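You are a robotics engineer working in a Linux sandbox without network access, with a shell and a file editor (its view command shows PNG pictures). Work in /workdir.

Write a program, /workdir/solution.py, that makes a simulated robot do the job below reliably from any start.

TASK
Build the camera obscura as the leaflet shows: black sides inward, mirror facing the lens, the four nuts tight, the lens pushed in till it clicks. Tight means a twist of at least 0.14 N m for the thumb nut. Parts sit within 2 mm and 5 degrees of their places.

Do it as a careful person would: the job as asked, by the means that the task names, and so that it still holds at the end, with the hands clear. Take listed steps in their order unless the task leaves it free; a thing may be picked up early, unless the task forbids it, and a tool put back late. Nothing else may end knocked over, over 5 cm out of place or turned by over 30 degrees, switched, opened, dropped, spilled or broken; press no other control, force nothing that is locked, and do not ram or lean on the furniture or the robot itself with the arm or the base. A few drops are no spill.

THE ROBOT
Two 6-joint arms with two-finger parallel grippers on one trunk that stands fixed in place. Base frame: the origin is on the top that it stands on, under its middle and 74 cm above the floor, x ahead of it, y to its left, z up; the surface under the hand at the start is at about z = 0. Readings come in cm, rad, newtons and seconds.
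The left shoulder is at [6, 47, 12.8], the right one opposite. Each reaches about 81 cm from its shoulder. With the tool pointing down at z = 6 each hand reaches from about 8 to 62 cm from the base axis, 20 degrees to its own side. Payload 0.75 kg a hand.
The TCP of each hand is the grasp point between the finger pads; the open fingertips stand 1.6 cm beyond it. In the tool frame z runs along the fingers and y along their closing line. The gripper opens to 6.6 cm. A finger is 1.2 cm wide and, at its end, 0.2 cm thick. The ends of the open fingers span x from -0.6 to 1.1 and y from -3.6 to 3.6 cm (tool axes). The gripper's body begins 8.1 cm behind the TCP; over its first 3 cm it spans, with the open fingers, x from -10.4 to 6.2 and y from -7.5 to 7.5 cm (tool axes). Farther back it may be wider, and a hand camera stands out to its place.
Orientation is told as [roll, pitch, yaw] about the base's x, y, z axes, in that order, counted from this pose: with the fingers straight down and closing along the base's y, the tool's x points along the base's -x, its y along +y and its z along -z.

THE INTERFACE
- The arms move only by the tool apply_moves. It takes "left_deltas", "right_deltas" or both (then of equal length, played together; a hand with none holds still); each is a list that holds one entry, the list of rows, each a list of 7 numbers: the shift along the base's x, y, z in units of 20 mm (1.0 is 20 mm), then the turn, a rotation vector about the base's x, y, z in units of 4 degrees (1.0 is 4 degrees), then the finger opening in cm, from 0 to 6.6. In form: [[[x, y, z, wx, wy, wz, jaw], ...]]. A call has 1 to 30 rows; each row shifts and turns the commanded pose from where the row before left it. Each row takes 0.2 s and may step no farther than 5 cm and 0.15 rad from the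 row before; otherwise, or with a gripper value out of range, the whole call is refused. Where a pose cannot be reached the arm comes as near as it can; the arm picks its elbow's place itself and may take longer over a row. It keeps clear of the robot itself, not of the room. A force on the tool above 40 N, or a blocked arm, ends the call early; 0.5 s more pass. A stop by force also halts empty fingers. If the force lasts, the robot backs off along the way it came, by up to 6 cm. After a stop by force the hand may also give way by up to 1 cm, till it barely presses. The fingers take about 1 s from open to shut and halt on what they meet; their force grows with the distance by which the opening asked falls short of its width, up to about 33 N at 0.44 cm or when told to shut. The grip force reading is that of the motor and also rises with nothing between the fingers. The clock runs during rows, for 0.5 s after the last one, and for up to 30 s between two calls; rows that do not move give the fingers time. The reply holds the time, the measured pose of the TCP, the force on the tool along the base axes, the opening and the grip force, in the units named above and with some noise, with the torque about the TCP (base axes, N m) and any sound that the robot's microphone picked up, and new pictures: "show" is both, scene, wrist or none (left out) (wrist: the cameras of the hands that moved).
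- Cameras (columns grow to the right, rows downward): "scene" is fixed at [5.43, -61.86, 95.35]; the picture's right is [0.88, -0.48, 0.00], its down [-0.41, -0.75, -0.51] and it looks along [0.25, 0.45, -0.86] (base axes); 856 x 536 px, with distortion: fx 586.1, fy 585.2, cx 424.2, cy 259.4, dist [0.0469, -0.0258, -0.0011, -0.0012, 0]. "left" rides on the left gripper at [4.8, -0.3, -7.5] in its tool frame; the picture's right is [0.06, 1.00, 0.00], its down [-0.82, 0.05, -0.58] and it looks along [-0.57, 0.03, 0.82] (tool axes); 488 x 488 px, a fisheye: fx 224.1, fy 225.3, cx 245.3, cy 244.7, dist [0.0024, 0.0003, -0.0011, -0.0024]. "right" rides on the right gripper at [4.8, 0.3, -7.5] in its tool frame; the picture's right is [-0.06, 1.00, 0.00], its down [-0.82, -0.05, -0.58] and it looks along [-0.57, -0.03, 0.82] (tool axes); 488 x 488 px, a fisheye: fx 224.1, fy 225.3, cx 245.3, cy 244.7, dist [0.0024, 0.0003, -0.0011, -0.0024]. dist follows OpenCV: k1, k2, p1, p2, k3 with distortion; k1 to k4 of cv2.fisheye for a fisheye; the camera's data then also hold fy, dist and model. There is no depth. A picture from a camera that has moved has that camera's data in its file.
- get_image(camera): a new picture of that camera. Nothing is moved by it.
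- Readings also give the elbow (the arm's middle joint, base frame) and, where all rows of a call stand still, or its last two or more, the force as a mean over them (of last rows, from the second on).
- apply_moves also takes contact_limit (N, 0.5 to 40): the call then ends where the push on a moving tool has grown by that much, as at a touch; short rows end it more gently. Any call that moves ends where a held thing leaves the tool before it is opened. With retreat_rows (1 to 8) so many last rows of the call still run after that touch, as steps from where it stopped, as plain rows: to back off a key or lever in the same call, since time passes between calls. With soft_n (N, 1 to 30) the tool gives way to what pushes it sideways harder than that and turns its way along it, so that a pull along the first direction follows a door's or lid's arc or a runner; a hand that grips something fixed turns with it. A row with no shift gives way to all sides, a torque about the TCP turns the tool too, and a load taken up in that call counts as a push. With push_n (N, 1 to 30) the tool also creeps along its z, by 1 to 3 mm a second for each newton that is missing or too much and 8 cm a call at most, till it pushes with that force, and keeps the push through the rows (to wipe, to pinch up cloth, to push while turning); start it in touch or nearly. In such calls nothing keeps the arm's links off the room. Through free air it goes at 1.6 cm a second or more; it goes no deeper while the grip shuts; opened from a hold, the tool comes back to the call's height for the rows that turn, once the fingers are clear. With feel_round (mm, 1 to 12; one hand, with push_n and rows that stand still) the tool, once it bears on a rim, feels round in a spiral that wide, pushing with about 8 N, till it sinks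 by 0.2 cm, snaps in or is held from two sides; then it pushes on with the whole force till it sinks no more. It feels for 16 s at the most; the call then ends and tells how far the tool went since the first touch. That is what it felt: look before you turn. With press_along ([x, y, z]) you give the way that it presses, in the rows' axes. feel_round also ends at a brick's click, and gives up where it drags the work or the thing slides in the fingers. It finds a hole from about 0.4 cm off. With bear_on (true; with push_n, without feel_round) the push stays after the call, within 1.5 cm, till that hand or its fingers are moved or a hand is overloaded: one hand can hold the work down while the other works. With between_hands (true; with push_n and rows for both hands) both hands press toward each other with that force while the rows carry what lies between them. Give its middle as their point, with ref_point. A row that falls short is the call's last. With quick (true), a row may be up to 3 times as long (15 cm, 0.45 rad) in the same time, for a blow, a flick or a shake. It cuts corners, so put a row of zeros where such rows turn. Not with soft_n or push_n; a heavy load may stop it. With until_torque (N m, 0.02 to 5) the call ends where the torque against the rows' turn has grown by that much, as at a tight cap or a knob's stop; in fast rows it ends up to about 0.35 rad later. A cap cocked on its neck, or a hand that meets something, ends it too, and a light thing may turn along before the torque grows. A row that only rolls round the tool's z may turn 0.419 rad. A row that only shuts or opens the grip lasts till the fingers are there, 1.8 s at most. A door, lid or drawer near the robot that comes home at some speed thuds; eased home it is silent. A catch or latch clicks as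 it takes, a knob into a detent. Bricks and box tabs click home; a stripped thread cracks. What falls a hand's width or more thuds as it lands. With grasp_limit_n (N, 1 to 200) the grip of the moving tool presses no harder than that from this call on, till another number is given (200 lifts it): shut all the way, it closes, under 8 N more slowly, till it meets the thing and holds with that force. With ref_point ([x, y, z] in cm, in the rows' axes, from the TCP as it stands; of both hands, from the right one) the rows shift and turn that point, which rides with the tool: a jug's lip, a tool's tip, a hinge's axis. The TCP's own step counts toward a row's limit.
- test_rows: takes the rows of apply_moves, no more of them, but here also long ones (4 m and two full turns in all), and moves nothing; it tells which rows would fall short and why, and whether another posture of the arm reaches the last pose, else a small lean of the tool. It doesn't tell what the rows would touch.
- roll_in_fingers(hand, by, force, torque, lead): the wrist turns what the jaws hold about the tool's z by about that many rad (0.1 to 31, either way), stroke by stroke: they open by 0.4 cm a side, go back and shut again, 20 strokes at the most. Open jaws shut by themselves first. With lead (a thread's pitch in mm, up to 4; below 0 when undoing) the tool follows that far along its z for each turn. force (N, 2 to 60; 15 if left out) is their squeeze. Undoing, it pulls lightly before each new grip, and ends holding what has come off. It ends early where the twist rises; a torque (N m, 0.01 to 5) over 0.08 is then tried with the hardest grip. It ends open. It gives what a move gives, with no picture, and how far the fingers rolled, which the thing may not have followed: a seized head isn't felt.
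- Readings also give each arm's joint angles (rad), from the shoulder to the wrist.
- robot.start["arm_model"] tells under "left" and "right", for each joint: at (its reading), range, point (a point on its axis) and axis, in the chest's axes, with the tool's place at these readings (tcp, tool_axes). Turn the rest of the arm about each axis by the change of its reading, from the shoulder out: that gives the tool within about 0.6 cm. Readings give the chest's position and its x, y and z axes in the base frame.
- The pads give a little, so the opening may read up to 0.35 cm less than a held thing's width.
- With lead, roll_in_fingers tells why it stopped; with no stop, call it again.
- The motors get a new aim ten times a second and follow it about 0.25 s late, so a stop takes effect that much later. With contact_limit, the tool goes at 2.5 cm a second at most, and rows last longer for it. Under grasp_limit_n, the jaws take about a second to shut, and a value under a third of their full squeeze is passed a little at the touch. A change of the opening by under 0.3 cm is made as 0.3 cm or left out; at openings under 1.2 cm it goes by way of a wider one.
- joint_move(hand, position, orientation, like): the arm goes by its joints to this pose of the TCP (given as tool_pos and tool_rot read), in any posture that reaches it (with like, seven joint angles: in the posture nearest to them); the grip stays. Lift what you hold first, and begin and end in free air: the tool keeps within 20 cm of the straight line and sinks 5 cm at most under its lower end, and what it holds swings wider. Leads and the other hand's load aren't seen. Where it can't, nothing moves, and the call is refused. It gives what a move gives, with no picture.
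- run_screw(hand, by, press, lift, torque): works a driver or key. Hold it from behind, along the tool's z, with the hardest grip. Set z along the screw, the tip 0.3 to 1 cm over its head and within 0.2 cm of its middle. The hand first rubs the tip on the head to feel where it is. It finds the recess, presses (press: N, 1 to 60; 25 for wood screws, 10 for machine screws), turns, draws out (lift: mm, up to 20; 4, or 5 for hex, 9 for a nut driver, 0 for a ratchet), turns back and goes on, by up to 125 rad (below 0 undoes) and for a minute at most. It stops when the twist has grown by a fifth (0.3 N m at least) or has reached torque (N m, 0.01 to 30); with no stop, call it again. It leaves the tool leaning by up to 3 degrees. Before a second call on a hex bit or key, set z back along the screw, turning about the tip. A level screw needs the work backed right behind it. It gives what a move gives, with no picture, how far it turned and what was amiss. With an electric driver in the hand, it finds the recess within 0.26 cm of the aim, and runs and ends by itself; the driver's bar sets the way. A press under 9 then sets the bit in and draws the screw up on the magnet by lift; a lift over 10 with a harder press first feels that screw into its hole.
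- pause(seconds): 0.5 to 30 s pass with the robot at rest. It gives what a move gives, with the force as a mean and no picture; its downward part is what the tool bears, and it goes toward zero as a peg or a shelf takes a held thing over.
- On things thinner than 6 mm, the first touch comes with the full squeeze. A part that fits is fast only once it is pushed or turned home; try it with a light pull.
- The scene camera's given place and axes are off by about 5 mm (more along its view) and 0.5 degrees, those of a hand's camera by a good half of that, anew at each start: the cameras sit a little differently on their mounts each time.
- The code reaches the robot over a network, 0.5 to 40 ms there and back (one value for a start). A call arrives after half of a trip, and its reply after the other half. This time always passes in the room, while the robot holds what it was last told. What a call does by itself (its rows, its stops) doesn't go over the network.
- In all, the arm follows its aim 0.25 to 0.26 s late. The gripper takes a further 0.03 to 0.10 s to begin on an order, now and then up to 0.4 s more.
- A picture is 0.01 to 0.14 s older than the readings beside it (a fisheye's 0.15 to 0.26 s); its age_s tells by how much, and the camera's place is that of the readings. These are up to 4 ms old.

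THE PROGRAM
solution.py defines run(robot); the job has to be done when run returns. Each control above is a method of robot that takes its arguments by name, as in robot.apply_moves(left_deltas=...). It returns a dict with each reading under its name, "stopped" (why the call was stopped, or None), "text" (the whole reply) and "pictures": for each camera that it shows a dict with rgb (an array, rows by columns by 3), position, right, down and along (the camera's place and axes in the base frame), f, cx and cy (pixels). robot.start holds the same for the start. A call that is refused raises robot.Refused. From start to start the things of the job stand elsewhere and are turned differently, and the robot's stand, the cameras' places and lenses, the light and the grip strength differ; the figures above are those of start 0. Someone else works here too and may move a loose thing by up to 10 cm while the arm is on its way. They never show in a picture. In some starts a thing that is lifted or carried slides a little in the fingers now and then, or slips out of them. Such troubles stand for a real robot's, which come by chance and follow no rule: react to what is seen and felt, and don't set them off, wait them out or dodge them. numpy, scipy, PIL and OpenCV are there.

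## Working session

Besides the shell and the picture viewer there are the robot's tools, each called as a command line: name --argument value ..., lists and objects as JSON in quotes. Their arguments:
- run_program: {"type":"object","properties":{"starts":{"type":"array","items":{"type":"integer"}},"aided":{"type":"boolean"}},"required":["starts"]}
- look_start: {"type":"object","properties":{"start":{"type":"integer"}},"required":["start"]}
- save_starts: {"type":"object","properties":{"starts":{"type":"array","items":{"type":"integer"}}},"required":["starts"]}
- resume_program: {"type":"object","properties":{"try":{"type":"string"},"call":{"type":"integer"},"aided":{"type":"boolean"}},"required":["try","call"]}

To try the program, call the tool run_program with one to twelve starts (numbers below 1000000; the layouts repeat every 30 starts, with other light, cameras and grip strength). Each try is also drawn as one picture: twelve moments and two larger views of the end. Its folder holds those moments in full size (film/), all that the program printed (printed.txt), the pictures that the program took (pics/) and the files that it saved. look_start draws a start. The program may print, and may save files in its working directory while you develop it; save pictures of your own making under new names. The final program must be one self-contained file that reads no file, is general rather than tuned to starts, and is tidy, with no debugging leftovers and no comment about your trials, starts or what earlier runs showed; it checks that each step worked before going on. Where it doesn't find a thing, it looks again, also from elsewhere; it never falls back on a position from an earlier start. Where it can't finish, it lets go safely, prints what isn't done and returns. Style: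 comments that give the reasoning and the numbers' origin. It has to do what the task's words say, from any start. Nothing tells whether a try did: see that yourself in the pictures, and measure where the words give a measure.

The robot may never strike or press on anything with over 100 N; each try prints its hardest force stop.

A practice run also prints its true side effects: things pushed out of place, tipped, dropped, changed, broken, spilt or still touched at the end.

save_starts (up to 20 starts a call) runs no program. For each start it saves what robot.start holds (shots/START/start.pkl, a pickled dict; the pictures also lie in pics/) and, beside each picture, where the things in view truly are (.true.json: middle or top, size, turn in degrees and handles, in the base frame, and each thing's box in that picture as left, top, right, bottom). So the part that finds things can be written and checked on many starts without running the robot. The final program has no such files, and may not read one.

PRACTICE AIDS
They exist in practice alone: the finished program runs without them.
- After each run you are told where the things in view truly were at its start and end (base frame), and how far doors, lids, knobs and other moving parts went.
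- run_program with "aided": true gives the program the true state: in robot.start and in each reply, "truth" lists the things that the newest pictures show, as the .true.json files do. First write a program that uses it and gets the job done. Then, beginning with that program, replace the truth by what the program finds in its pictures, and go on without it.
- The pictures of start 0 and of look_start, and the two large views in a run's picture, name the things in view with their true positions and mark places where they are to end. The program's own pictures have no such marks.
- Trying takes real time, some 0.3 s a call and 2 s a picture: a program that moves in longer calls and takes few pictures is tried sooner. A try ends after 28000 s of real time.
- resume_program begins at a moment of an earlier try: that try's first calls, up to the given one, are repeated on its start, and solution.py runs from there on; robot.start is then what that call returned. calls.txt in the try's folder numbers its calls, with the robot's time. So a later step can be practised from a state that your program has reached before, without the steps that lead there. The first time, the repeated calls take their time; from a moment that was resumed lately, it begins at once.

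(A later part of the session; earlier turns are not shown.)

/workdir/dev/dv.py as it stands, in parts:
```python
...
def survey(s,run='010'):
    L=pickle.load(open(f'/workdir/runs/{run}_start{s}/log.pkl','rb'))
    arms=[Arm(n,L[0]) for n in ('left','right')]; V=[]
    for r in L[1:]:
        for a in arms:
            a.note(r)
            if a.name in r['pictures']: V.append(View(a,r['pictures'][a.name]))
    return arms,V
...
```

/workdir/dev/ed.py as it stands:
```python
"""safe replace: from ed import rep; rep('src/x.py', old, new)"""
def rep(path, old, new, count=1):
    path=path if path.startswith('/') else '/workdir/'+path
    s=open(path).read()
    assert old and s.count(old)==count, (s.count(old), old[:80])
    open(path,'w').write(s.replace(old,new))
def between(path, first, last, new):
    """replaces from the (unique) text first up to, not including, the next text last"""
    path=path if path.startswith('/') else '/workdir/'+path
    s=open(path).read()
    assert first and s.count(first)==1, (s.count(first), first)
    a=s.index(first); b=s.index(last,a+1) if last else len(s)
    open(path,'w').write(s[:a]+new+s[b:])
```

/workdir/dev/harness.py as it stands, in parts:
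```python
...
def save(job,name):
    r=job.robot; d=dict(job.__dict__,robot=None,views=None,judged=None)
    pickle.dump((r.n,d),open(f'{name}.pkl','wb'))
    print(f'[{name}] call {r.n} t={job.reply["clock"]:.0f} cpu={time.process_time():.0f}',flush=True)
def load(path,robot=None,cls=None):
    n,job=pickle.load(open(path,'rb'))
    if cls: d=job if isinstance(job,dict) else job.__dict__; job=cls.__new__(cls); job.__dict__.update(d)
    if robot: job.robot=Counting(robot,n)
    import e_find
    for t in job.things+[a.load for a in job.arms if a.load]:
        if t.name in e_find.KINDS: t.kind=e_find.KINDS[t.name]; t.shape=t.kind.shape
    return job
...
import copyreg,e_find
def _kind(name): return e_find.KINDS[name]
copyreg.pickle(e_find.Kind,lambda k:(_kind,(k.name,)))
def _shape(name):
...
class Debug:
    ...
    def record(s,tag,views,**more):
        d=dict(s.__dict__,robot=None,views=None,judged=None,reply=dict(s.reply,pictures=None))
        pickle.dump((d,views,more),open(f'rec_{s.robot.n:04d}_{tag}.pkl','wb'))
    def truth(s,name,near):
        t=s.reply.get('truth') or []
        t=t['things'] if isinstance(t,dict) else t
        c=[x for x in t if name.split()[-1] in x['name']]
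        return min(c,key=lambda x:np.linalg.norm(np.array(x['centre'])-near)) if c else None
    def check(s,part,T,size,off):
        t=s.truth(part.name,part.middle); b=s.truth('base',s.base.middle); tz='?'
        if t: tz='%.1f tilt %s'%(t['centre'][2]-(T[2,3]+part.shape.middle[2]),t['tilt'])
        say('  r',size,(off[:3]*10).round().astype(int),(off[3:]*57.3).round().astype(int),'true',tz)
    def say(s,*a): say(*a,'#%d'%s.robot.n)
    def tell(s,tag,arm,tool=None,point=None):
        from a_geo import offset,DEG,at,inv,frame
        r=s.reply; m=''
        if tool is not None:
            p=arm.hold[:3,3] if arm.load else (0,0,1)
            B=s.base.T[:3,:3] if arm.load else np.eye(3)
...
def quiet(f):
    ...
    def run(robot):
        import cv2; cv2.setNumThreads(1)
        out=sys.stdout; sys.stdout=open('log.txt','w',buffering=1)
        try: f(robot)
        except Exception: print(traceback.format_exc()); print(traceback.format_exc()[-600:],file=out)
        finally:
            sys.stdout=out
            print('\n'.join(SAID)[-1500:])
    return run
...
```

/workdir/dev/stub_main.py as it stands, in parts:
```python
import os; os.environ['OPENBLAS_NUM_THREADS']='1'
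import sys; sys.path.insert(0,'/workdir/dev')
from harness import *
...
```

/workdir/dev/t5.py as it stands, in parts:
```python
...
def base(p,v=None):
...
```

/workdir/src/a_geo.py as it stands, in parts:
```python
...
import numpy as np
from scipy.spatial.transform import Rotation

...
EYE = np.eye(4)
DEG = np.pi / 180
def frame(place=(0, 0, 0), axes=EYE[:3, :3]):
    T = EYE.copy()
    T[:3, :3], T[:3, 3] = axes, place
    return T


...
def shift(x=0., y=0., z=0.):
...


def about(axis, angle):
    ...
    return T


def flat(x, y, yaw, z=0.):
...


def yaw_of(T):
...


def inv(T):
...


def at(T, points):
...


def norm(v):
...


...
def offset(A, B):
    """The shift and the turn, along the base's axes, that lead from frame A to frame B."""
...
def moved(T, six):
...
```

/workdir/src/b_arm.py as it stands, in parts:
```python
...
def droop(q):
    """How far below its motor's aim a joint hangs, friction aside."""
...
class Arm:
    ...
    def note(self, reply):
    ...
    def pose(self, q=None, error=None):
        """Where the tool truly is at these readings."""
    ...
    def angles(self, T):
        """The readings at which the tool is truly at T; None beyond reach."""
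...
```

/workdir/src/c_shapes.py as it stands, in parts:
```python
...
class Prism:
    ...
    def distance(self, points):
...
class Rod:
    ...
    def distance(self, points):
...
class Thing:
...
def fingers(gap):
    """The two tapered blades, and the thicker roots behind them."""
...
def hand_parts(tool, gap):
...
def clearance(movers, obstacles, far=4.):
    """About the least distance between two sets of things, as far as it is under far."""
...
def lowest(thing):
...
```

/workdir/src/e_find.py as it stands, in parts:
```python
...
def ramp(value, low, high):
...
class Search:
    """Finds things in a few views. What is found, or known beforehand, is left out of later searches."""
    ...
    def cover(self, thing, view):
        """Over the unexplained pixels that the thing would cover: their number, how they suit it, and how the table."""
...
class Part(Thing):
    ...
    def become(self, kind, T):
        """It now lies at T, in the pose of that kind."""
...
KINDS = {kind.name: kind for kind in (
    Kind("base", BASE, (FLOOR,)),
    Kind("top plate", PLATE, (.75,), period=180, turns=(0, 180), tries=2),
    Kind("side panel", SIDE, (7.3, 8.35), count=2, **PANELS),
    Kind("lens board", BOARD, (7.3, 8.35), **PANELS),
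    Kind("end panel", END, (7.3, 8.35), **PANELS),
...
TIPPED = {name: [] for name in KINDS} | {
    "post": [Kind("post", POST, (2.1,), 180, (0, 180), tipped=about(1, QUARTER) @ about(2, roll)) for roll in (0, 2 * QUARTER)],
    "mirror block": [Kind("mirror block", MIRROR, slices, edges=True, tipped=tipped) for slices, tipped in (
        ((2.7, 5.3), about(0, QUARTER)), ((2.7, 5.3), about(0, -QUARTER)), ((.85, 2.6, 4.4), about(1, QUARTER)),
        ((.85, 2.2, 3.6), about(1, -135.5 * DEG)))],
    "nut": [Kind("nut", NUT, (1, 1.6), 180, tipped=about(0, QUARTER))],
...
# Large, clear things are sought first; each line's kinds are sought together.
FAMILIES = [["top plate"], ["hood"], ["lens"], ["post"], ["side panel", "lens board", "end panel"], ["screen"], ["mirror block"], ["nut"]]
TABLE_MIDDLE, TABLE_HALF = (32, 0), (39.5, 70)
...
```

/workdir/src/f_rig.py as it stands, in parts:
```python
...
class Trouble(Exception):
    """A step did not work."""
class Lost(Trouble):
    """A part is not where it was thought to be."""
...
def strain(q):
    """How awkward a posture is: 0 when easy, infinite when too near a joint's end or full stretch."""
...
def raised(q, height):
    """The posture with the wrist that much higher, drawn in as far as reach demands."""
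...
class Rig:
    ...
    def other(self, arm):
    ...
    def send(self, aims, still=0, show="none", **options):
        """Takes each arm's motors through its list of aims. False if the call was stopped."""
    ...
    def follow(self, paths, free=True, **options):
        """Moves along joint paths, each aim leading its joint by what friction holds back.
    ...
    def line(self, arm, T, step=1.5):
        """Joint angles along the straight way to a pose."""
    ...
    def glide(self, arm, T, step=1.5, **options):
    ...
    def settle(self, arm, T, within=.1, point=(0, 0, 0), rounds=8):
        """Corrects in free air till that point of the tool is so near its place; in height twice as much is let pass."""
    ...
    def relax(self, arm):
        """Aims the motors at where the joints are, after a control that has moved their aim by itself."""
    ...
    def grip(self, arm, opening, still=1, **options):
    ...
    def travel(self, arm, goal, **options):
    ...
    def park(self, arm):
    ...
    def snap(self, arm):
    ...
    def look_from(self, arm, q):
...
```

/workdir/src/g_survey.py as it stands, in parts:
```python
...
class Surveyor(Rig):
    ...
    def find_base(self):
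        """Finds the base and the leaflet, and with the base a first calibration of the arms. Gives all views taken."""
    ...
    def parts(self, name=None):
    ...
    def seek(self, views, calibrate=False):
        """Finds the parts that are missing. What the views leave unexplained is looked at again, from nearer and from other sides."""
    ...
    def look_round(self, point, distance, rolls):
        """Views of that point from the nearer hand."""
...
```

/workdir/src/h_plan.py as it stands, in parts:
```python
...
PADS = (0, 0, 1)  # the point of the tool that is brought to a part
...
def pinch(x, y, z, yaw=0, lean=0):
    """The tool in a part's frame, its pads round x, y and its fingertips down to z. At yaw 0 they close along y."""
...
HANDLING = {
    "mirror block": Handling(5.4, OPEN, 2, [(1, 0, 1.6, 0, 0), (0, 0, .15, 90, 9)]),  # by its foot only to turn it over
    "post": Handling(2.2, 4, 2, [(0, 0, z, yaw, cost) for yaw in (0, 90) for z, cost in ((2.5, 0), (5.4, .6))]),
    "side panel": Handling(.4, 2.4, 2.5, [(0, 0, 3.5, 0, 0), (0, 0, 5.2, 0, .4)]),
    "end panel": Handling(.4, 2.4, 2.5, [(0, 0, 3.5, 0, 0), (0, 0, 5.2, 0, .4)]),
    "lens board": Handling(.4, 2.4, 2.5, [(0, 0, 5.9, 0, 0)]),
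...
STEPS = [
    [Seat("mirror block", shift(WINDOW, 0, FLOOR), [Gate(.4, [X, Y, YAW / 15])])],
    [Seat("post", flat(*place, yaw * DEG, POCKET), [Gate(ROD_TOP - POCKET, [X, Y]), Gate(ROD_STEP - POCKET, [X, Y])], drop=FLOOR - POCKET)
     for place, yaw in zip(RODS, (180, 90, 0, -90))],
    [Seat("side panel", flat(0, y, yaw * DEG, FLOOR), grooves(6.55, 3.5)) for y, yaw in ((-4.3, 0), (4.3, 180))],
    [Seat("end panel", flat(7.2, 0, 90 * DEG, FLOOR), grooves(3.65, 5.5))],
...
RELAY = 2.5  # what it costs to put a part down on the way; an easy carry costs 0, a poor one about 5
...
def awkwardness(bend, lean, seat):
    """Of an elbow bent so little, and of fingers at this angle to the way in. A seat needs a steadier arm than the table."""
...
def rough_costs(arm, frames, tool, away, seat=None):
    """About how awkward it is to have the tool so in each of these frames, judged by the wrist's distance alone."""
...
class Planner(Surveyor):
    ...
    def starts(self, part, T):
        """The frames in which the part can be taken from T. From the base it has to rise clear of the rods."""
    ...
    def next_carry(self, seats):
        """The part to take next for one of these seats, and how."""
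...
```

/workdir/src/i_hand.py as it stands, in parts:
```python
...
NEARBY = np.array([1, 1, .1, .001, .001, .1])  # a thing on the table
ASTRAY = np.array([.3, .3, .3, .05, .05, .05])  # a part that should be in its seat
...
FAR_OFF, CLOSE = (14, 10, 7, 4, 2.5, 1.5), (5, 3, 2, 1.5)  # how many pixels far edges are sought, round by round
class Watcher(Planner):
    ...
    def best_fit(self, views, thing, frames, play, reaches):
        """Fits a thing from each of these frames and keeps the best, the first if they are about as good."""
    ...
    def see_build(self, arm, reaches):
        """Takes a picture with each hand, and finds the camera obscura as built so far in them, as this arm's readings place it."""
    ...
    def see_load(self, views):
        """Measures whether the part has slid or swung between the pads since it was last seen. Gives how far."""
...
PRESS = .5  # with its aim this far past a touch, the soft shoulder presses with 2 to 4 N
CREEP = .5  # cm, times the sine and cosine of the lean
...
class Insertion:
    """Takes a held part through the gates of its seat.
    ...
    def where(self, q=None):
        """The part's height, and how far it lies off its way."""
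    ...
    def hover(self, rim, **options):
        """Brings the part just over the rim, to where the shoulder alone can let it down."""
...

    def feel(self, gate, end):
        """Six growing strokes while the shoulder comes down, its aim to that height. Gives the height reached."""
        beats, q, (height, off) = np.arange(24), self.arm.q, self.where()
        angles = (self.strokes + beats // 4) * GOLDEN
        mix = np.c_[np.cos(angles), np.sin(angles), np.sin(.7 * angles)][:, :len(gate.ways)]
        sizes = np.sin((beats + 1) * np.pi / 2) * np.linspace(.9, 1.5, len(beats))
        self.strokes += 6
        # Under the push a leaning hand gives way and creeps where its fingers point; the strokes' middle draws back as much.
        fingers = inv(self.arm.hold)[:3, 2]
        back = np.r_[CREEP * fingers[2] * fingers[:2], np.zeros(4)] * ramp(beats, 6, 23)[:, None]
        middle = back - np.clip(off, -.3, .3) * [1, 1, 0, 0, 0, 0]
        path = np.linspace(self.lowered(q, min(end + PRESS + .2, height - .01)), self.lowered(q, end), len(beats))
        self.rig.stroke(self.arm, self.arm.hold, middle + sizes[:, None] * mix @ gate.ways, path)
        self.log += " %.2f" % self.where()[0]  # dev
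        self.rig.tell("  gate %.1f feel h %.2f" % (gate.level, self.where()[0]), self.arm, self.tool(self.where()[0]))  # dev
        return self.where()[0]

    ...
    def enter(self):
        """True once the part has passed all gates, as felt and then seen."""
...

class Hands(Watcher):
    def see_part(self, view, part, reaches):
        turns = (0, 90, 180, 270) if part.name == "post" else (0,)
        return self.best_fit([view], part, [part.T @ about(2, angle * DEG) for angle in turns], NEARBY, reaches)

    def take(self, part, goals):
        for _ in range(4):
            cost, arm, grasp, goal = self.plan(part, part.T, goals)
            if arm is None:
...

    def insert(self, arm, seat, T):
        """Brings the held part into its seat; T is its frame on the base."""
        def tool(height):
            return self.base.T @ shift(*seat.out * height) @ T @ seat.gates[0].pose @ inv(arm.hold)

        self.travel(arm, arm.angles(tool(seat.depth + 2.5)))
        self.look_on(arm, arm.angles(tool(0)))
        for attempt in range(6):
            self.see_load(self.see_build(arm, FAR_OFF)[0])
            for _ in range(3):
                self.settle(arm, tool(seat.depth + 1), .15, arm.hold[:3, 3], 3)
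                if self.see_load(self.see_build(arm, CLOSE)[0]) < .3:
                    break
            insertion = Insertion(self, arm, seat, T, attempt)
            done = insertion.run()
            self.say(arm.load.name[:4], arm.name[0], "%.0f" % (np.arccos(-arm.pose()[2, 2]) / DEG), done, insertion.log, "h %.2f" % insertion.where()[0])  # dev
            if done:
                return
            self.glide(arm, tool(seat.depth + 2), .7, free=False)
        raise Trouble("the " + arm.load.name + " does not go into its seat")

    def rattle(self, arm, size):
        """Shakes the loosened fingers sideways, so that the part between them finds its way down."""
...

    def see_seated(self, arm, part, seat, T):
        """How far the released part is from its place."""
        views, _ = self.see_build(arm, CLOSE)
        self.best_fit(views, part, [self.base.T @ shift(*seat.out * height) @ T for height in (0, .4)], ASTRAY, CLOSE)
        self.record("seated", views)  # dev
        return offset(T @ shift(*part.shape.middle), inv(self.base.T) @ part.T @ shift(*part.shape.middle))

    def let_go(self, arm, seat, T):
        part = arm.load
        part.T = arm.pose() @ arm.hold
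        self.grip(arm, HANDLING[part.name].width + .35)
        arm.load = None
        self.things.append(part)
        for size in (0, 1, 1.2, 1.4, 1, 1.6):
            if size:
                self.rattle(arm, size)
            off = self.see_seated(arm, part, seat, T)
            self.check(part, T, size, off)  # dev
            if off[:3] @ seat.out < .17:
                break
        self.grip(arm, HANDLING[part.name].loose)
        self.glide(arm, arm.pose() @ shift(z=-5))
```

```bash
cd /workdir; python - <<'E'
import sys; sys.path.insert(0,'dev')
from ed import *
between('src/i_hand.py','class Hands(Watcher):','    def insert(self','''class LevelInsertion(Insertion):
    """For the lens, which goes in level: all joints bring it forward, and the soft wrist keeps the push light."""

    def lowered(self, q, height):
        way = self.rig.base.T[:3, :3] @ self.seat.out * (height - self.where(q)[0])
        return self.arm.angles(shift(*way) @ self.arm.pose(q))

    def stroke(self, ways, path):
        self.rig.stroke(self.arm, self.arm.hold, ways, path, (0, 2, 3, 4, 5), (.7, 1, 1, 1, 2, 2))

    def run(self):
        ok = self.enter()
        self.rig.say("enter", ok, self.log)
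        if not ok:
            return False
        arm = self.arm
        for h in (.3, 0, -.5, -1, -1.5, -2, -3, -4):
            self.rig.follow({arm: np.linspace(arm.aim, arm.angles(self.tool(h)), 4)[1:]}, free=False, still=3)
            r = self.rig.reply
            print("push", h, "h %.2f" % self.where()[0], self.where()[1] * [10, 10, 10, 57, 57, 57], "dq", (arm.aim - arm.q) * 1000, "q", arm.q, r[arm.name + "_mean force"], r[arm.name + "_wrist_torque"], flush=True)
            print(r["text"][-300:])
            self.rig.say("p", h, "h %.2f" % self.where()[0], (np.array(r[arm.name + "_mean force"]) @ self.rig.base.T[:3, :3]).round(), "click" in r["text"])
            if "click" in r["text"] or self.where()[0] < -.8:
                break
        self.rig.send({arm: np.linspace(arm.aim, arm.angles(self.tool(self.where()[0])), 5)[1:]})
        return True


class Hands(Watcher):
    def see_part(self, view, part, reaches, turns=(0,)):
        """Fits a part on the table to a close view. Gives how far it lay off; if it is gone, it is lost."""
        before, part.pivot = part.T, frame(axes=part.T[:3, :3].T)
        fit = self.best_fit([view], part, [part.T @ about(2, angle * DEG) for angle in turns], NEARBY, reaches)
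        count, _, bare = Search([view], []).cover(part, view)
        print("   bare %.2f of %d" % (bare / (count + 1), count))  # dev
        if fit < .2 or bare > .5 * count + 20 and part.name not in ("screen", "mirror block"):
            raise Lost(part)
        return offset(before, part.T)

    def take(self, part, carry):
        """True once the hand holds the part clear of its place; False if it lies otherwise than the plan had it."""
        arm, grasp, handling = carry.arm, carry.grasp, HANDLING[part.name]
        print("  take", part.name, arm.name, "cost %.1f lean %.0f" % (carry.cost, np.arccos(-grasp[2, 2]) / DEG), "relay" * (not carry.goal.seat))  # dev
        self.park(self.other(arm))
        arm.jaw, part.T = handling.opening, carry.start.T
        # Which way a post's grooves face shows well only from this near.
        turns = (0, 90, 180, 270) if part.kind is KINDS["post"] else (0,)
        back = max(6, (part.T[2, 2] > .9) * (part.shape.high[2] + 1 - at(grasp, (0, 0, TIP))[2]))
        q = arm.angles(part.T @ grasp @ shift(z=-back))
        off = self.see_part(self.look_from(arm, q), part, FAR_OFF, turns)
        if norm(off[:3]) > 1.2 or norm(off[3:]) > .3 and len(handling.twins) < 12:
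            return False
        self.settle(arm, part.T @ grasp @ shift(z=-3), .2)
        self.see_part(self.snap(arm), part, CLOSE)
        self.settle(arm, part.T @ grasp, .1, PADS)
        tool = part.T @ grasp
        self.see_part(self.snap(arm), part, CLOSE[2:])
        self.tell("at grasp", arm, tool)  # dev
        self.grip(arm, 0)
        self.tell("shut", arm, tool)  # dev
        if abs(arm.gap - handling.width + .1) > min(.3, handling.width / 3):
            self.grip(arm, handling.opening)
            raise Lost(part)
        # The fingers centre the part along their closing line; along the other two axes it lies as they met it.
        arm.load, arm.width, arm.hold = part, arm.gap, shift(*(inv(arm.pose()) @ tool)[:3, 3] * [1, 0, 1]) @ inv(grasp)
        self.things.remove(part)
        part.pivot = EYE
        self.glide(arm, shift(*carry.start.away + [0, 0, 1]) @ arm.pose(), 1)
        return True

    def set_down(self, arm, goal):
        """Puts the held part on the table."""
        part, tool = arm.load, goal.T @ inv(arm.hold)
        self.travel(arm, arm.angles(shift(z=2.5) @ tool))
        self.settle(arm, shift(z=1.2) @ tool, .2, PADS, 3)
        self.glide(arm, shift(z=-.25) @ tool, .3, free=False)
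        self.release(arm, HANDLING[part.name].width + .35)
        part.become(goal.kind, flat(*offset(goal.T, part.T)[:2], 0) @ goal.T)
        self.withdraw(arm, HANDLING[part.name].opening)

    def release(self, arm, opening):
        part, arm.load = arm.load, None
        part.T = arm.pose() @ arm.hold
        self.things.append(part)
        self.grip(arm, opening)

    def withdraw(self, arm, opening):
        """Opens the fingers and draws them back along their own line."""
        self.grip(arm, opening)
        for far in (6, 4, 2):
            if strain(arm.angles(arm.pose() @ shift(z=-far))) < np.inf:
                return self.glide(arm, arm.pose() @ shift(z=-far))

''')
rep('src/i_hand.py','''        self.rig.stroke(self.arm, self.arm.hold, middle + sizes[:, None] * mix @ gate.ways, path)
''','''        self.stroke(middle + sizes[:, None] * mix @ gate.ways, path)
''')
rep('src/i_hand.py','''        fingers = inv(self.arm.hold)[:3, 2]
        back = np.r_[CREEP * fingers[2] * fingers[:2], np.zeros(4)] * ramp(beats, 6, 23)[:, None]
        middle = back - np.clip(off, -.3, .3) * [1, 1, 0, 0, 0, 0]
''','''        fingers, out = inv(self.arm.hold)[:3, 2], self.seat.out @ self.T[:3, :3]
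        back = CREEP * (fingers @ out) * (fingers - (fingers @ out) * out) * ramp(beats, 6, 23)[:, None]
        middle = np.c_[back - np.clip(off[:3], -.3, .3), np.zeros((len(beats), 3))]
''')
rep('src/i_hand.py','''    def feel(self, gate, end):''','''    def stroke(self, ways, path):
        self.rig.stroke(self.arm, self.arm.hold, ways, path)

    def feel(self, gate, end):''')
rep('src/i_hand.py','''insertion = Insertion(self, arm, seat, T, attempt)''','''insertion = {"lens": LevelInsertion, "nut": Screwing}.get(seat.name, Insertion)(self, arm, seat, T, attempt)''')
rep('src/i_hand.py','''class LevelInsertion(''','''class Screwing(Insertion):
    def run(self):
        arm, gate = self.arm, self.seat.gates[0]
        self.hover(gate.level)
        self.feel(gate, gate.level - PRESS)
        self.feel(gate, gate.level - PRESS - .2)
        self.rig.see_load(self.rig.see_build(arm, CLOSE)[0])
        t = self.rig.truth("nut", arm.load.middle)
        self.rig.say("nut", self.log, "seen %.2f" % self.where()[0], t and t["centre"][2])
        self.rig.held, part = arm.load, arm.load
        for _ in range(5):
            r = self.rig.robot.roll_in_fingers(hand=arm.name, by=31, lead=.7, torque=.2)
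            self.rig.reply = r
            for a in self.rig.arms: a.note(r)
            print(r["text"], flush=True)
            text = [l for l in r["text"].split("\\n") if not l.startswith(("left_", "right_", "chest", "clock", "left joints", "right joints"))]
            self.rig.say("roll h %.2f" % self.where()[0], " ".join(text)[:150])
            if r["stopped"] or "twist" in r["text"]:
                break
        arm.jaw, arm.width = round(arm.gap, 1), 0
        self.rig.relax(arm)
        return True


class LevelInsertion(''')
between('src/i_hand.py','    def see_seated(self',None,'''    def see_seated(self, arm, part, seat, T):
        """How far the released part is from its place; None if it does not show there."""
        views, _ = self.see_build(arm, CLOSE)
        fit = self.best_fit(views, part, [self.base.T @ shift(*seat.out * height) @ T for height in (0, .4)], ASTRAY, CLOSE)
        self.record("seated", views)  # dev
        off = offset(T @ shift(*part.shape.middle), inv(self.base.T) @ part.T @ shift(*part.shape.middle))
        self.check(part, T, fit, off)  # dev
        return off if fit > .15 else None

    def let_go(self, arm, seat, T):
        """Releases the part in its seat. True if it is then seen to be home."""
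        part = arm.load
        self.release(arm, max(HANDLING[part.name].width + .35, arm.jaw))
        for size in (0, 1, 1.2, 1.4, 1, 1.6):
            if size:
                self.rattle(arm, size)
            off = self.see_seated(arm, part, seat, T)
            if off is None or off[:3] @ seat.out < .2 or seat.name in ("nut", "lens"):
                break
        self.withdraw(arm, HANDLING[part.name].loose)
        if off is None:
            raise Lost(part)
        return off[:3] @ seat.out < .2 or seat.name in ("nut", "lens")
''')
rep('dev/harness.py',"""say('  r',size,(off[:3]*10)""","""say(' ?%.2f'%size,(off[:3]*10)""")
rep('dev/harness.py',"""tz='%.1f tilt %s'%""","""tz='%.1f t%s'%""")
rep('dev/harness.py',""",'true',tz)""",""",tz)""")
rep('dev/harness.py',"[-1500:]","[-900:]")
rep('dev/harness.py',"traceback.format_exc()[-600:]","traceback.format_exc()[-260:]")
rep('dev/harness.py',"""def _kind(name): return e_find.KINDS[name]
copyreg.pickle(e_find.Kind,lambda k:(_kind,(k.name,)))""","""def _kind(name,n=0): return ([e_find.KINDS[name]]+e_find.TIPPED[name])[n]
copyreg.pickle(e_find.Kind,lambda k:(_kind,(k.name,([e_find.KINDS[k.name]]+e_find.TIPPED[k.name]).index(k))))""")
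rep('dev/harness.py',"t.kind=e_find.KINDS[t.name]; t.shape=t.kind.shape","t.shape=t.kind.shape")
E
cat > src/j_job.py <<'E'
from i_hand import *

# ---------------------------------------------------------------- sliding the base

# The base is too heavy to lift, but it slides when it is held by the mirror's brass frame.
BY_THE_FRAME = [pinch(WINDOW, 0, FLOOR + .06, yaw) for yaw in (0, 90, 180, 270)]
FRAME_WIDTH = 6.1


class Slider(Hands):
    """The arms reach a seat steadily only within some 50 cm of a shoulder, so the base is first slid to where they do."""

    def crowding(self, frames, tool, need):
        """What it costs that the palm comes nearer than that to the mast or the leaflet."""
        palms = frames[:, :3, :3] @ at(tool, (0, 0, -12)) + frames[:, :3, 3]
        tall = [thing for thing in self.things + self.fixed if thing.shape in (POLE, LEAFLET)]
        return sum((np.maximum(0, need - thing.shape.distance(at(inv(thing.T), palms))) / 1.5) ** 2 for thing in tall)

    def seat_costs(self, frames, seat, holds):
        """For each of these frames of the base: how awkward that seat is to fill with the best of these holds."""
        options = {}
        for (arm, grasp, cost), T in itertools.product(sorted(holds, key=lambda hold: -hold[2]), seat.frames):
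            tool = T @ grasp
            if awkwardness(np.pi, np.arccos(np.clip(-seat.out @ tool[:3, 2], -1, 1)), seat) < np.inf and lowest(Thing(PALM, tool)) > 1:
                options[arm, *at(tool, (0, 0, -HAND)).round()] = arm, tool, cost
        return np.min([np.full(len(frames), 30.)] + [
            cost + rough_costs(arm, frames, tool, seat.out * (seat.depth + 1), seat) + self.crowding(frames, tool, 12 if seat.name == "nut" else 9)
            for arm, tool, cost in options.values()], 0)

    def site_costs(self, frames):
        """For each of these frames of the base: how awkward the whole job is there."""
        total = 0
        for step in STEPS:
            name, handling = step[0].name, HANDLING[step[0].name]
            # Only panels have to go straight from their stands to their seats; all else can be put down on the way.
            relayed = [(arm, grasp, cost + RELAY + 1) for arm in self.arms for grasp, cost in handling.grasps if KINDS[name].stand is not STAND]
            if len(step) == 4:
                total += sum(self.seat_costs(frames, seat, relayed) - RELAY - 1 for seat in step)
            else:
                holds = [relayed + self.holds(part, self.starts(part, part.T), handling.opening) for part in self.parts(name)]
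                total += np.min([sum(self.seat_costs(frames, *pair) for pair in zip(step, order)) for order in itertools.permutations(holds)], 0)
        return total

    def way_to_site(self):
        """The frames through which the base slides to a better place, in steps of 1 cm or 10 degrees; none if that gains little."""
        steps, yaws = np.arange(-16., 17), yaw_of(self.base.T) + np.arange(36) * 10 * DEG
        places = self.base.T[:2, 3] + np.stack(np.meshgrid(steps, steps), -1).reshape(-1, 2)
        frames = np.array([flat(*place, yaw) for yaw in yaws for place in places])
        points = np.vstack([at(thing.T, thing.shape.skin) for thing in self.things + self.fixed if thing is not self.base])
        points = np.unique(np.round(points[(points[:, 2] < 12) & (norm(points[:, :2] - self.base.T[:2, 3]) < 36), :2] * 2) / 2, axis=0)
        room = np.concatenate([norm(np.maximum(np.abs((points - places[:, None]) @ about(2, yaw)[:2, :2]) - BASE.high[:2], 0)).min(1) for yaw in yaws])
        reach = np.min([rough_costs(arm, frames, BY_THE_FRAME[0], (0, 0, 1.2)) for arm in self.arms], 0)
        start, cells = len(places) // 2, np.arange(len(frames)).reshape(36, len(steps), len(steps))
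        free = (room >= min(1.2, room[start] - .01)) & (reach < np.inf) & (self.crowding(frames, BY_THE_FRAME[0], 9) < 1)
        toll = np.where(free, 1 + np.maximum(0, 2.5 - room), np.inf)
        pairs = [(cells, np.roll(cells, 1, 0), 1.5), (cells[:, 1:], cells[:, :-1], 1), (cells[..., 1:], cells[..., :-1], 1),
                 (cells[:, 1:, 1:], cells[:, :-1, :-1], 1.4), (cells[:, 1:, :-1], cells[:, :-1, 1:], 1.4)]
        a, b, length = np.concatenate([[a.ravel(), b.ravel(), length * (toll[a] + toll[b]).ravel() / 2] for a, b, length in pairs], 1)
        some = length < np.inf
        graph = csr_matrix((length[some], (a[some].astype(int), b[some].astype(int))), (len(frames),) * 2)
        far, before = dijkstra(graph, False, start, return_predecessors=True)
        costs = np.full(len(frames), np.inf)
        costs[far < 45] = self.site_costs(frames[far < 45]) + .25 * far[far < 45]
        way = [costs.argmin()]
        self.say("site (%.0f %.0f %.0f) %.0f -> (%.0f %.0f %.0f) %.0f far %.0f" % (*frames[start][:2, 3], yaw_of(frames[start]) / DEG, costs[start], *frames[way[0]][:2, 3], yaw_of(frames[way[0]]) / DEG, costs[way[0]], far[way[0]]))  # dev
        if costs[way[0]] > costs[start] - 3:
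            return []
        while way[0] != start:
            way.insert(0, before[way[0]])
        return list(frames[way])

    def leg(self, arm, grasp, way):
        """As many of the first steps of this way as the arm can drag the base through, and their strain."""
        steps, total, last = [], 0, None
        for T in way[:11]:
            q = arm.angles(shift(z=1.2) @ T @ grasp)
            if strain(q) == np.inf or last is not None and abs(q[5] - last[5]) > 1:
                break
            if clearance(hand_parts(T @ grasp, OPEN), [thing for thing in self.things + self.fixed if thing is not self.base], 1) < .8:
                break
            steps, total, last = steps + [T], total + strain(q), q
        return steps, total

    def see_base(self, arm, reaches):
        frames = [self.base.T @ about(2, angle * DEG) for angle in ((0,) if reaches is CLOSE else (0, 7, -7))]
        view = self.snap(arm)
        if self.best_fit([view], self.base, frames, NEARBY, reaches) < .35:
            raise Lost(self.base)

    def drag(self, way):
        """Slides the base along the first stretch of that way."""
        arm, grasp, steps, _ = min(((arm, grasp, *self.leg(arm, grasp, way)) for arm in self.arms for grasp in BY_THE_FRAME),
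                                   key=lambda choice: choice[3] / 10 - len(choice[2]))
        if len(steps) < 2:
            return False
        self.park(self.other(arm))
        arm.jaw = OPEN
        above = raised(arm.angles(self.base.T @ grasp), 11)
        self.travel(arm, above, still=1)
        self.see_base(arm, FAR_OFF)
        self.settle(arm, shift(z=3) @ self.base.T @ grasp, .15)
        self.see_base(arm, CLOSE)
        tool = self.base.T @ grasp
        self.settle(arm, shift(z=.1) @ tool, .1, PADS, 4)
        self.glide(arm, shift(z=-.25) @ tool, .2, free=False)
        self.grip(arm, 0)
        if abs(arm.gap - FRAME_WIDTH) < .25:
            # Pulling up by 1.2 cm takes about half of the base's weight off the table.
            hold, tools = inv(arm.pose()) @ self.base.T, [tool] + [shift(z=1.2) @ T @ grasp for T in steps]
            path = [arm.angles(moved(A, offset(A, B) * k / 4)) for A, B in zip(tools, tools[1:]) for k in (1, 2, 3, 4)]
            self.follow({arm: np.array(path)}, free=False)
            lead = np.zeros(6)
            for _ in range(2):  # the soft arm trails its aim by a centimetre or two
                lead = lead + offset(arm.pose(), tools[-1]) * [1, 1, 0, 0, 0, 1]
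                q = arm.angles(moved(tools[-1], lead))
                if norm(offset(arm.pose(), tools[-1])[:2]) > .3 and norm(lead[:2]) < 4 and q is not None:
                    self.send({arm: np.linspace(arm.aim, q + droop(q), 6)[1:]}, 1)
            self.tell("dragged", arm, steps[-1] @ grasp)  # dev
            T = arm.pose() @ hold
            self.base.T = flat(*(T @ shift(WINDOW, 0, FLOOR))[:2, 3], yaw_of(T)) @ shift(-WINDOW)
            q = arm.angles(self.base.T @ grasp)
            self.send({arm: np.linspace(arm.aim, q + droop(q), 4)[1:]}, 1)
        self.say("drag", arm.name[0], len(steps), "gap", arm.gap)  # dev
        self.grip(arm, OPEN)
        self.glide(arm, shift(z=4) @ self.base.T @ grasp)
        self.glide(arm, arm.pose(raised(arm.q, 7)))
        self.see_base(arm, FAR_OFF)
        return True

    def slide_base(self):
        for _ in range(8):
            try:
                way = self.way_to_site()
                if not way or not self.drag(way):
                    return
            except Lost:
                self.recover(self.base)

    def recover(self, part):
        """Finds a part again that has been moved or has fallen."""
        self.say("LOST", part.name, part.middle.round())  # dev
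        for arm in self.arms:
            arm.jaw = OPEN if arm.gap < .1 or self.room(arm, arm.q) > 3 else arm.jaw
            if arm.pose()[2, 3] < ROD_TOP + 4:
                self.withdraw(arm, arm.jaw)
        gone = [thing for thing in self.things if thing is part or thing.name == "stand" and norm(thing.T[:2, 3] - part.T[:2, 3]) < 1.5]
        self.things, self.floor = [thing for thing in self.things if thing not in gone], ROD_TOP
        self.seek(self.look_round(part.middle * [1, 1, 0], 28, (-100, -20, 60)))
        if part is self.base:
            self.base = self.parts("base")[0]
            self.built = [self.base]


# ---------------------------------------------------------------- the job


class Job(Slider):
    def fill(self, seats):
        """Gets one more part into one of these seats, and gives that seat."""
        for _ in range(10):
            try:
                part, carry = self.next_carry(seats)
                if not self.take(part, carry):
                    continue
                arm, seat = carry.arm, carry.goal.seat
                if seat is None:
                    self.set_down(arm, carry.goal)
                    self.say("relay", part.name[:4], arm.name[0], part.middle.round())  # dev
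                    continue
                T = min(seat.frames, key=lambda T: norm(offset(self.base.T @ T, carry.goal.T)[3:]))
                self.insert(arm, seat, T)
                if self.let_go(arm, seat, T):
                    part.become(KINDS[part.name], self.base.T @ T)
                    self.built.append(part)
                    return seat
            except Lost as lost:
                self.recover(lost.part)
        raise Trouble("the " + seats[0].name + " could not be fitted")

    def build(self):
        self.seek(self.find_base(), calibrate=True)
        self.built = [self.base]
        self.keep("survey")  # dev
        self.slide_base()
        for step in STEPS:
            seats = list(step)
            while seats:
                seats.remove(self.fill(seats))
            self.keep("step%d" % STEPS.index(step))  # dev
        for arm in self.arms:
            self.park(arm)
E
python - <<'E'
import sys; sys.path.insert(0,'/workdir/dev')
from ed import *
rep('src/a_geo.py','from scipy.spatial','from scipy.sparse import csr_matrix\nfrom scipy.sparse.csgraph import dijkstra\nfrom scipy.spatial')
rep('src/e_find.py','FAMILIES = [["top plate"]','FAMILIES = [["base"], ["top plate"]')
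rep('dev/harness.py','''    def say(s,*a):''','''    def keep(s,name): save(s,name)
    def say(s,*a):''')
E
cat > dev/t37.py <<'E'
from harness import *
from j_job import *
class J(Job,Debug): pass
for f in sys.argv[1:]:
    job=load(glob.glob('/workdir/runs/'+f+'/survey.pkl')[0],None,J); job.robot=type('R',(),dict(n=0))()
    job.built=[job.base]; t=time.time()
    way=job.way_to_site(); print(f,len(way),'%.1fs'%(time.time()-t))
    if way:
        print([len(job.leg(a,g,way)[0]) for a in job.arms for g in BY_THE_FRAME]); job.base.T=way[-1]
    s=''
    for step in STEPS:
        seats=list(step)
        while seats:
            t=time.time()
            try: part,c=job.next_carry(seats)
            except Trouble as e: s+=' !'+seats[0].name; seats.pop(); continue
            s+=' %s%s:%s%.1f/%.0f'%(part.name[:4],'' if c.goal.seat else '*',c.arm.name[0],c.cost,np.arccos(-c.grasp[2,2])/DEG)+('(%.0fs)'%(time.time()-t) if time.time()-t>3 else '')
            part.become(c.goal.kind or KINDS[part.name],c.goal.T)
            if c.goal.seat: job.built.append(part); seats.remove(c.goal.seat)
    print(s,flush=True)
E
cd src && python -c "import j_job" && cd ../dev && ls -d ../runs/*/survey.pkl | tr '\n' ' '; (python t37.py 028_start0 028_start1 028_start6 & python t37.py 028_start11 028_start18 028_start21 028_start24; wait) 2>&1 | tail -40
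```

```text
../runs/011_start22/survey.pkl ../runs/011_start28/survey.pkl ../runs/011_start3/survey.pkl ../runs/011_start5/survey.pkl ../runs/011_start6/survey.pkl ../runs/011_start8/survey.pkl ../runs/012_start0/survey.pkl ../runs/012_start13/survey.pkl ../runs/012_start15/survey.pkl ../runs/012_start22/survey.pkl ../runs/012_start24/survey.pkl ../runs/012_start26/survey.pkl ../runs/012_start4/survey.pkl ../runs/012_start9/survey.pkl ../runs/013_start0/survey.pkl ../runs/013_start24/survey.pkl ../runs/013_start26/survey.pkl ../runs/013_start3/survey.pkl ../runs/013_start4/survey.pkl ../runs/013_start9/survey.pkl ../runs/023_start11/survey.pkl ../runs/023_start18/survey.pkl ../runs/023_start24/survey.pkl ../runs/026_start11/survey.pkl ../runs/026_start18/survey.pkl ../runs/026_start24/survey.pkl ../runs/028_start0/survey.pkl ../runs/028_start1/survey.pkl ../runs/028_start11/survey.pkl ../runs/028_start18/survey.pkl ../runs/028_start21/survey.pkl ../runs/028_start24/survey.pkl ../runs/028_start6/survey.pkl ../runs/031_start21/survey.pkl ../runs/031_start24/survey.pkl ../runs/032_start24/survey.pkl ../runs/032_start6/survey.pkl site (25 -8 -3) 11 -> (21 -4 7) 7 far 7 #0
028_start0 6 3.8s
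[0, 0, 0, 0, 6, 6, 6, 6]
 mirr:r0.0/0 post:l0.3/15 post:l0.9/15 post:r1.2/15 post:l3.6/15 side:l0.0/0 !side panel end :l0.9/15 lens:l0.3/15 top :r0.1/0 nut:r0.6/0 nut:r0.6/0 nut:r0.6/0 nut:l0.9/0 scre:r1.7/15 hood:r0.0/0 lens:r6.6/30(3s)
site (26 4 -9) 10 -> (22 3 -19) 8 far 6 #0
028_start11 0 3.9s
 mirr:r1.1/15 post:l0.0/0 post:l0.0/0 post:l0.5/0 post:l2.3/30 side:l0.0/0 side:l0.3/15 end :l0.7/15 lens:l0.6/0 top :r0.3/15 nut:r0.6/0 nut:r1.7/0 nut*:l3.7/30(3s) nut:l0.6/0 !nut scre:r1.9/15 hood:r1.4/30 lens:r7.3/15
site (26 -12 -77) 47 -> (20 -6 -7) 12 far 19 #0
028_start1 14 3.3s
[0, 0, 0, 0, 11, 11, 11, 5]
 mirr:r0.0/0 post:r0.1/0 post:l0.1/0 post:l1.3/15 post*:l5.6/15 post:r1.7/15 side:l0.9/15 side:r0.9/15 end :l1.7/30 lens:l0.4/15 top :r0.0/0 nut:r0.6/0 nut:r0.6/0 nut:r0.8/0 nut*:r3.6/15 nut:r0.6/0 scre:r1.5/0 hood:r0.6/15 lens:r7.6/15(4s)
site (20 9 0) 12 -> (17 6 0) 8 far 5 #0
028_start18 4 4.0s
[4, 4, 4, 4, 0, 0, 0, 0]
 mirr:r1.1/15 post:l0.0/0 post:l0.6/0 post:l0.6/15 post:l1.0/0 side:l0.0/0 side:l0.0/0 end :l0.0/0 lens:l0.9/15 top :r0.3/15 nut:l0.6/0 nut:l0.6/0 nut:l0.6/0 nut:l1.4/0 scre:r1.9/15 hood:r0.5/15 lens*:r12.0/45(4s) lens:l8.1/30(4s)
site (20 22 61) 14 -> (13 12 51) 12 far 15 #0
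028_start6 0 4.2s
 mirr*:r3.2/15 mirr:l0.5/15 post:l0.0/0 post:l0.2/0 post:l0.0/0 post:l0.6/0 side:l0.0/0 side:l0.0/0 end :l0.0/0 lens:l0.0/0 top :l0.3/15 nut:l0.6/0 nut:l0.6/0 nut:l0.7/0 nut:l1.1/0 scre*:r4.0/0 scre:l1.5/0 hood*:r2.6/15 hood:l0.0/0 lens:l3.5/45
site (17 3 94) 7 -> (17 4 74) 6 far 4 #0
028_start21 0 3.3s
 mirr:r0.8/15 post:l0.0/0 post:l0.5/0 post:l1.2/15 post:l3.3/30 side:l0.0/0 side:l0.0/0 end :l0.0/0 lens:l2.4/15 top :r0.0/0 nut:r0.6/0 nut:r0.6/0 nut:l1.9/0 nut*:l4.8/15 nut:l0.6/0 scre:r2.0/15 hood:l0.4/0 lens:r4.6/45
site (17 -9 -102) 11 -> (17 -6 -172) 9 far 14 #0
028_start24 0 3.4s
 mirr:r0.0/0 post:r0.0/0 post:l0.0/0 post:l1.1/15 post*:l2.9/0 post:r0.3/15 side:l0.5/15 side:r0.9/15 end :r5.2/45 lens:l0.3/15 top :r0.0/0 nut:r0.6/0 nut:r0.6/0 nut:r0.7/0 nut*:r3.9/15 nut:r0.6/0 scre:r1.5/0 hood:r0.3/0 lens*:r10.1/60 lens:l3.9/45
```

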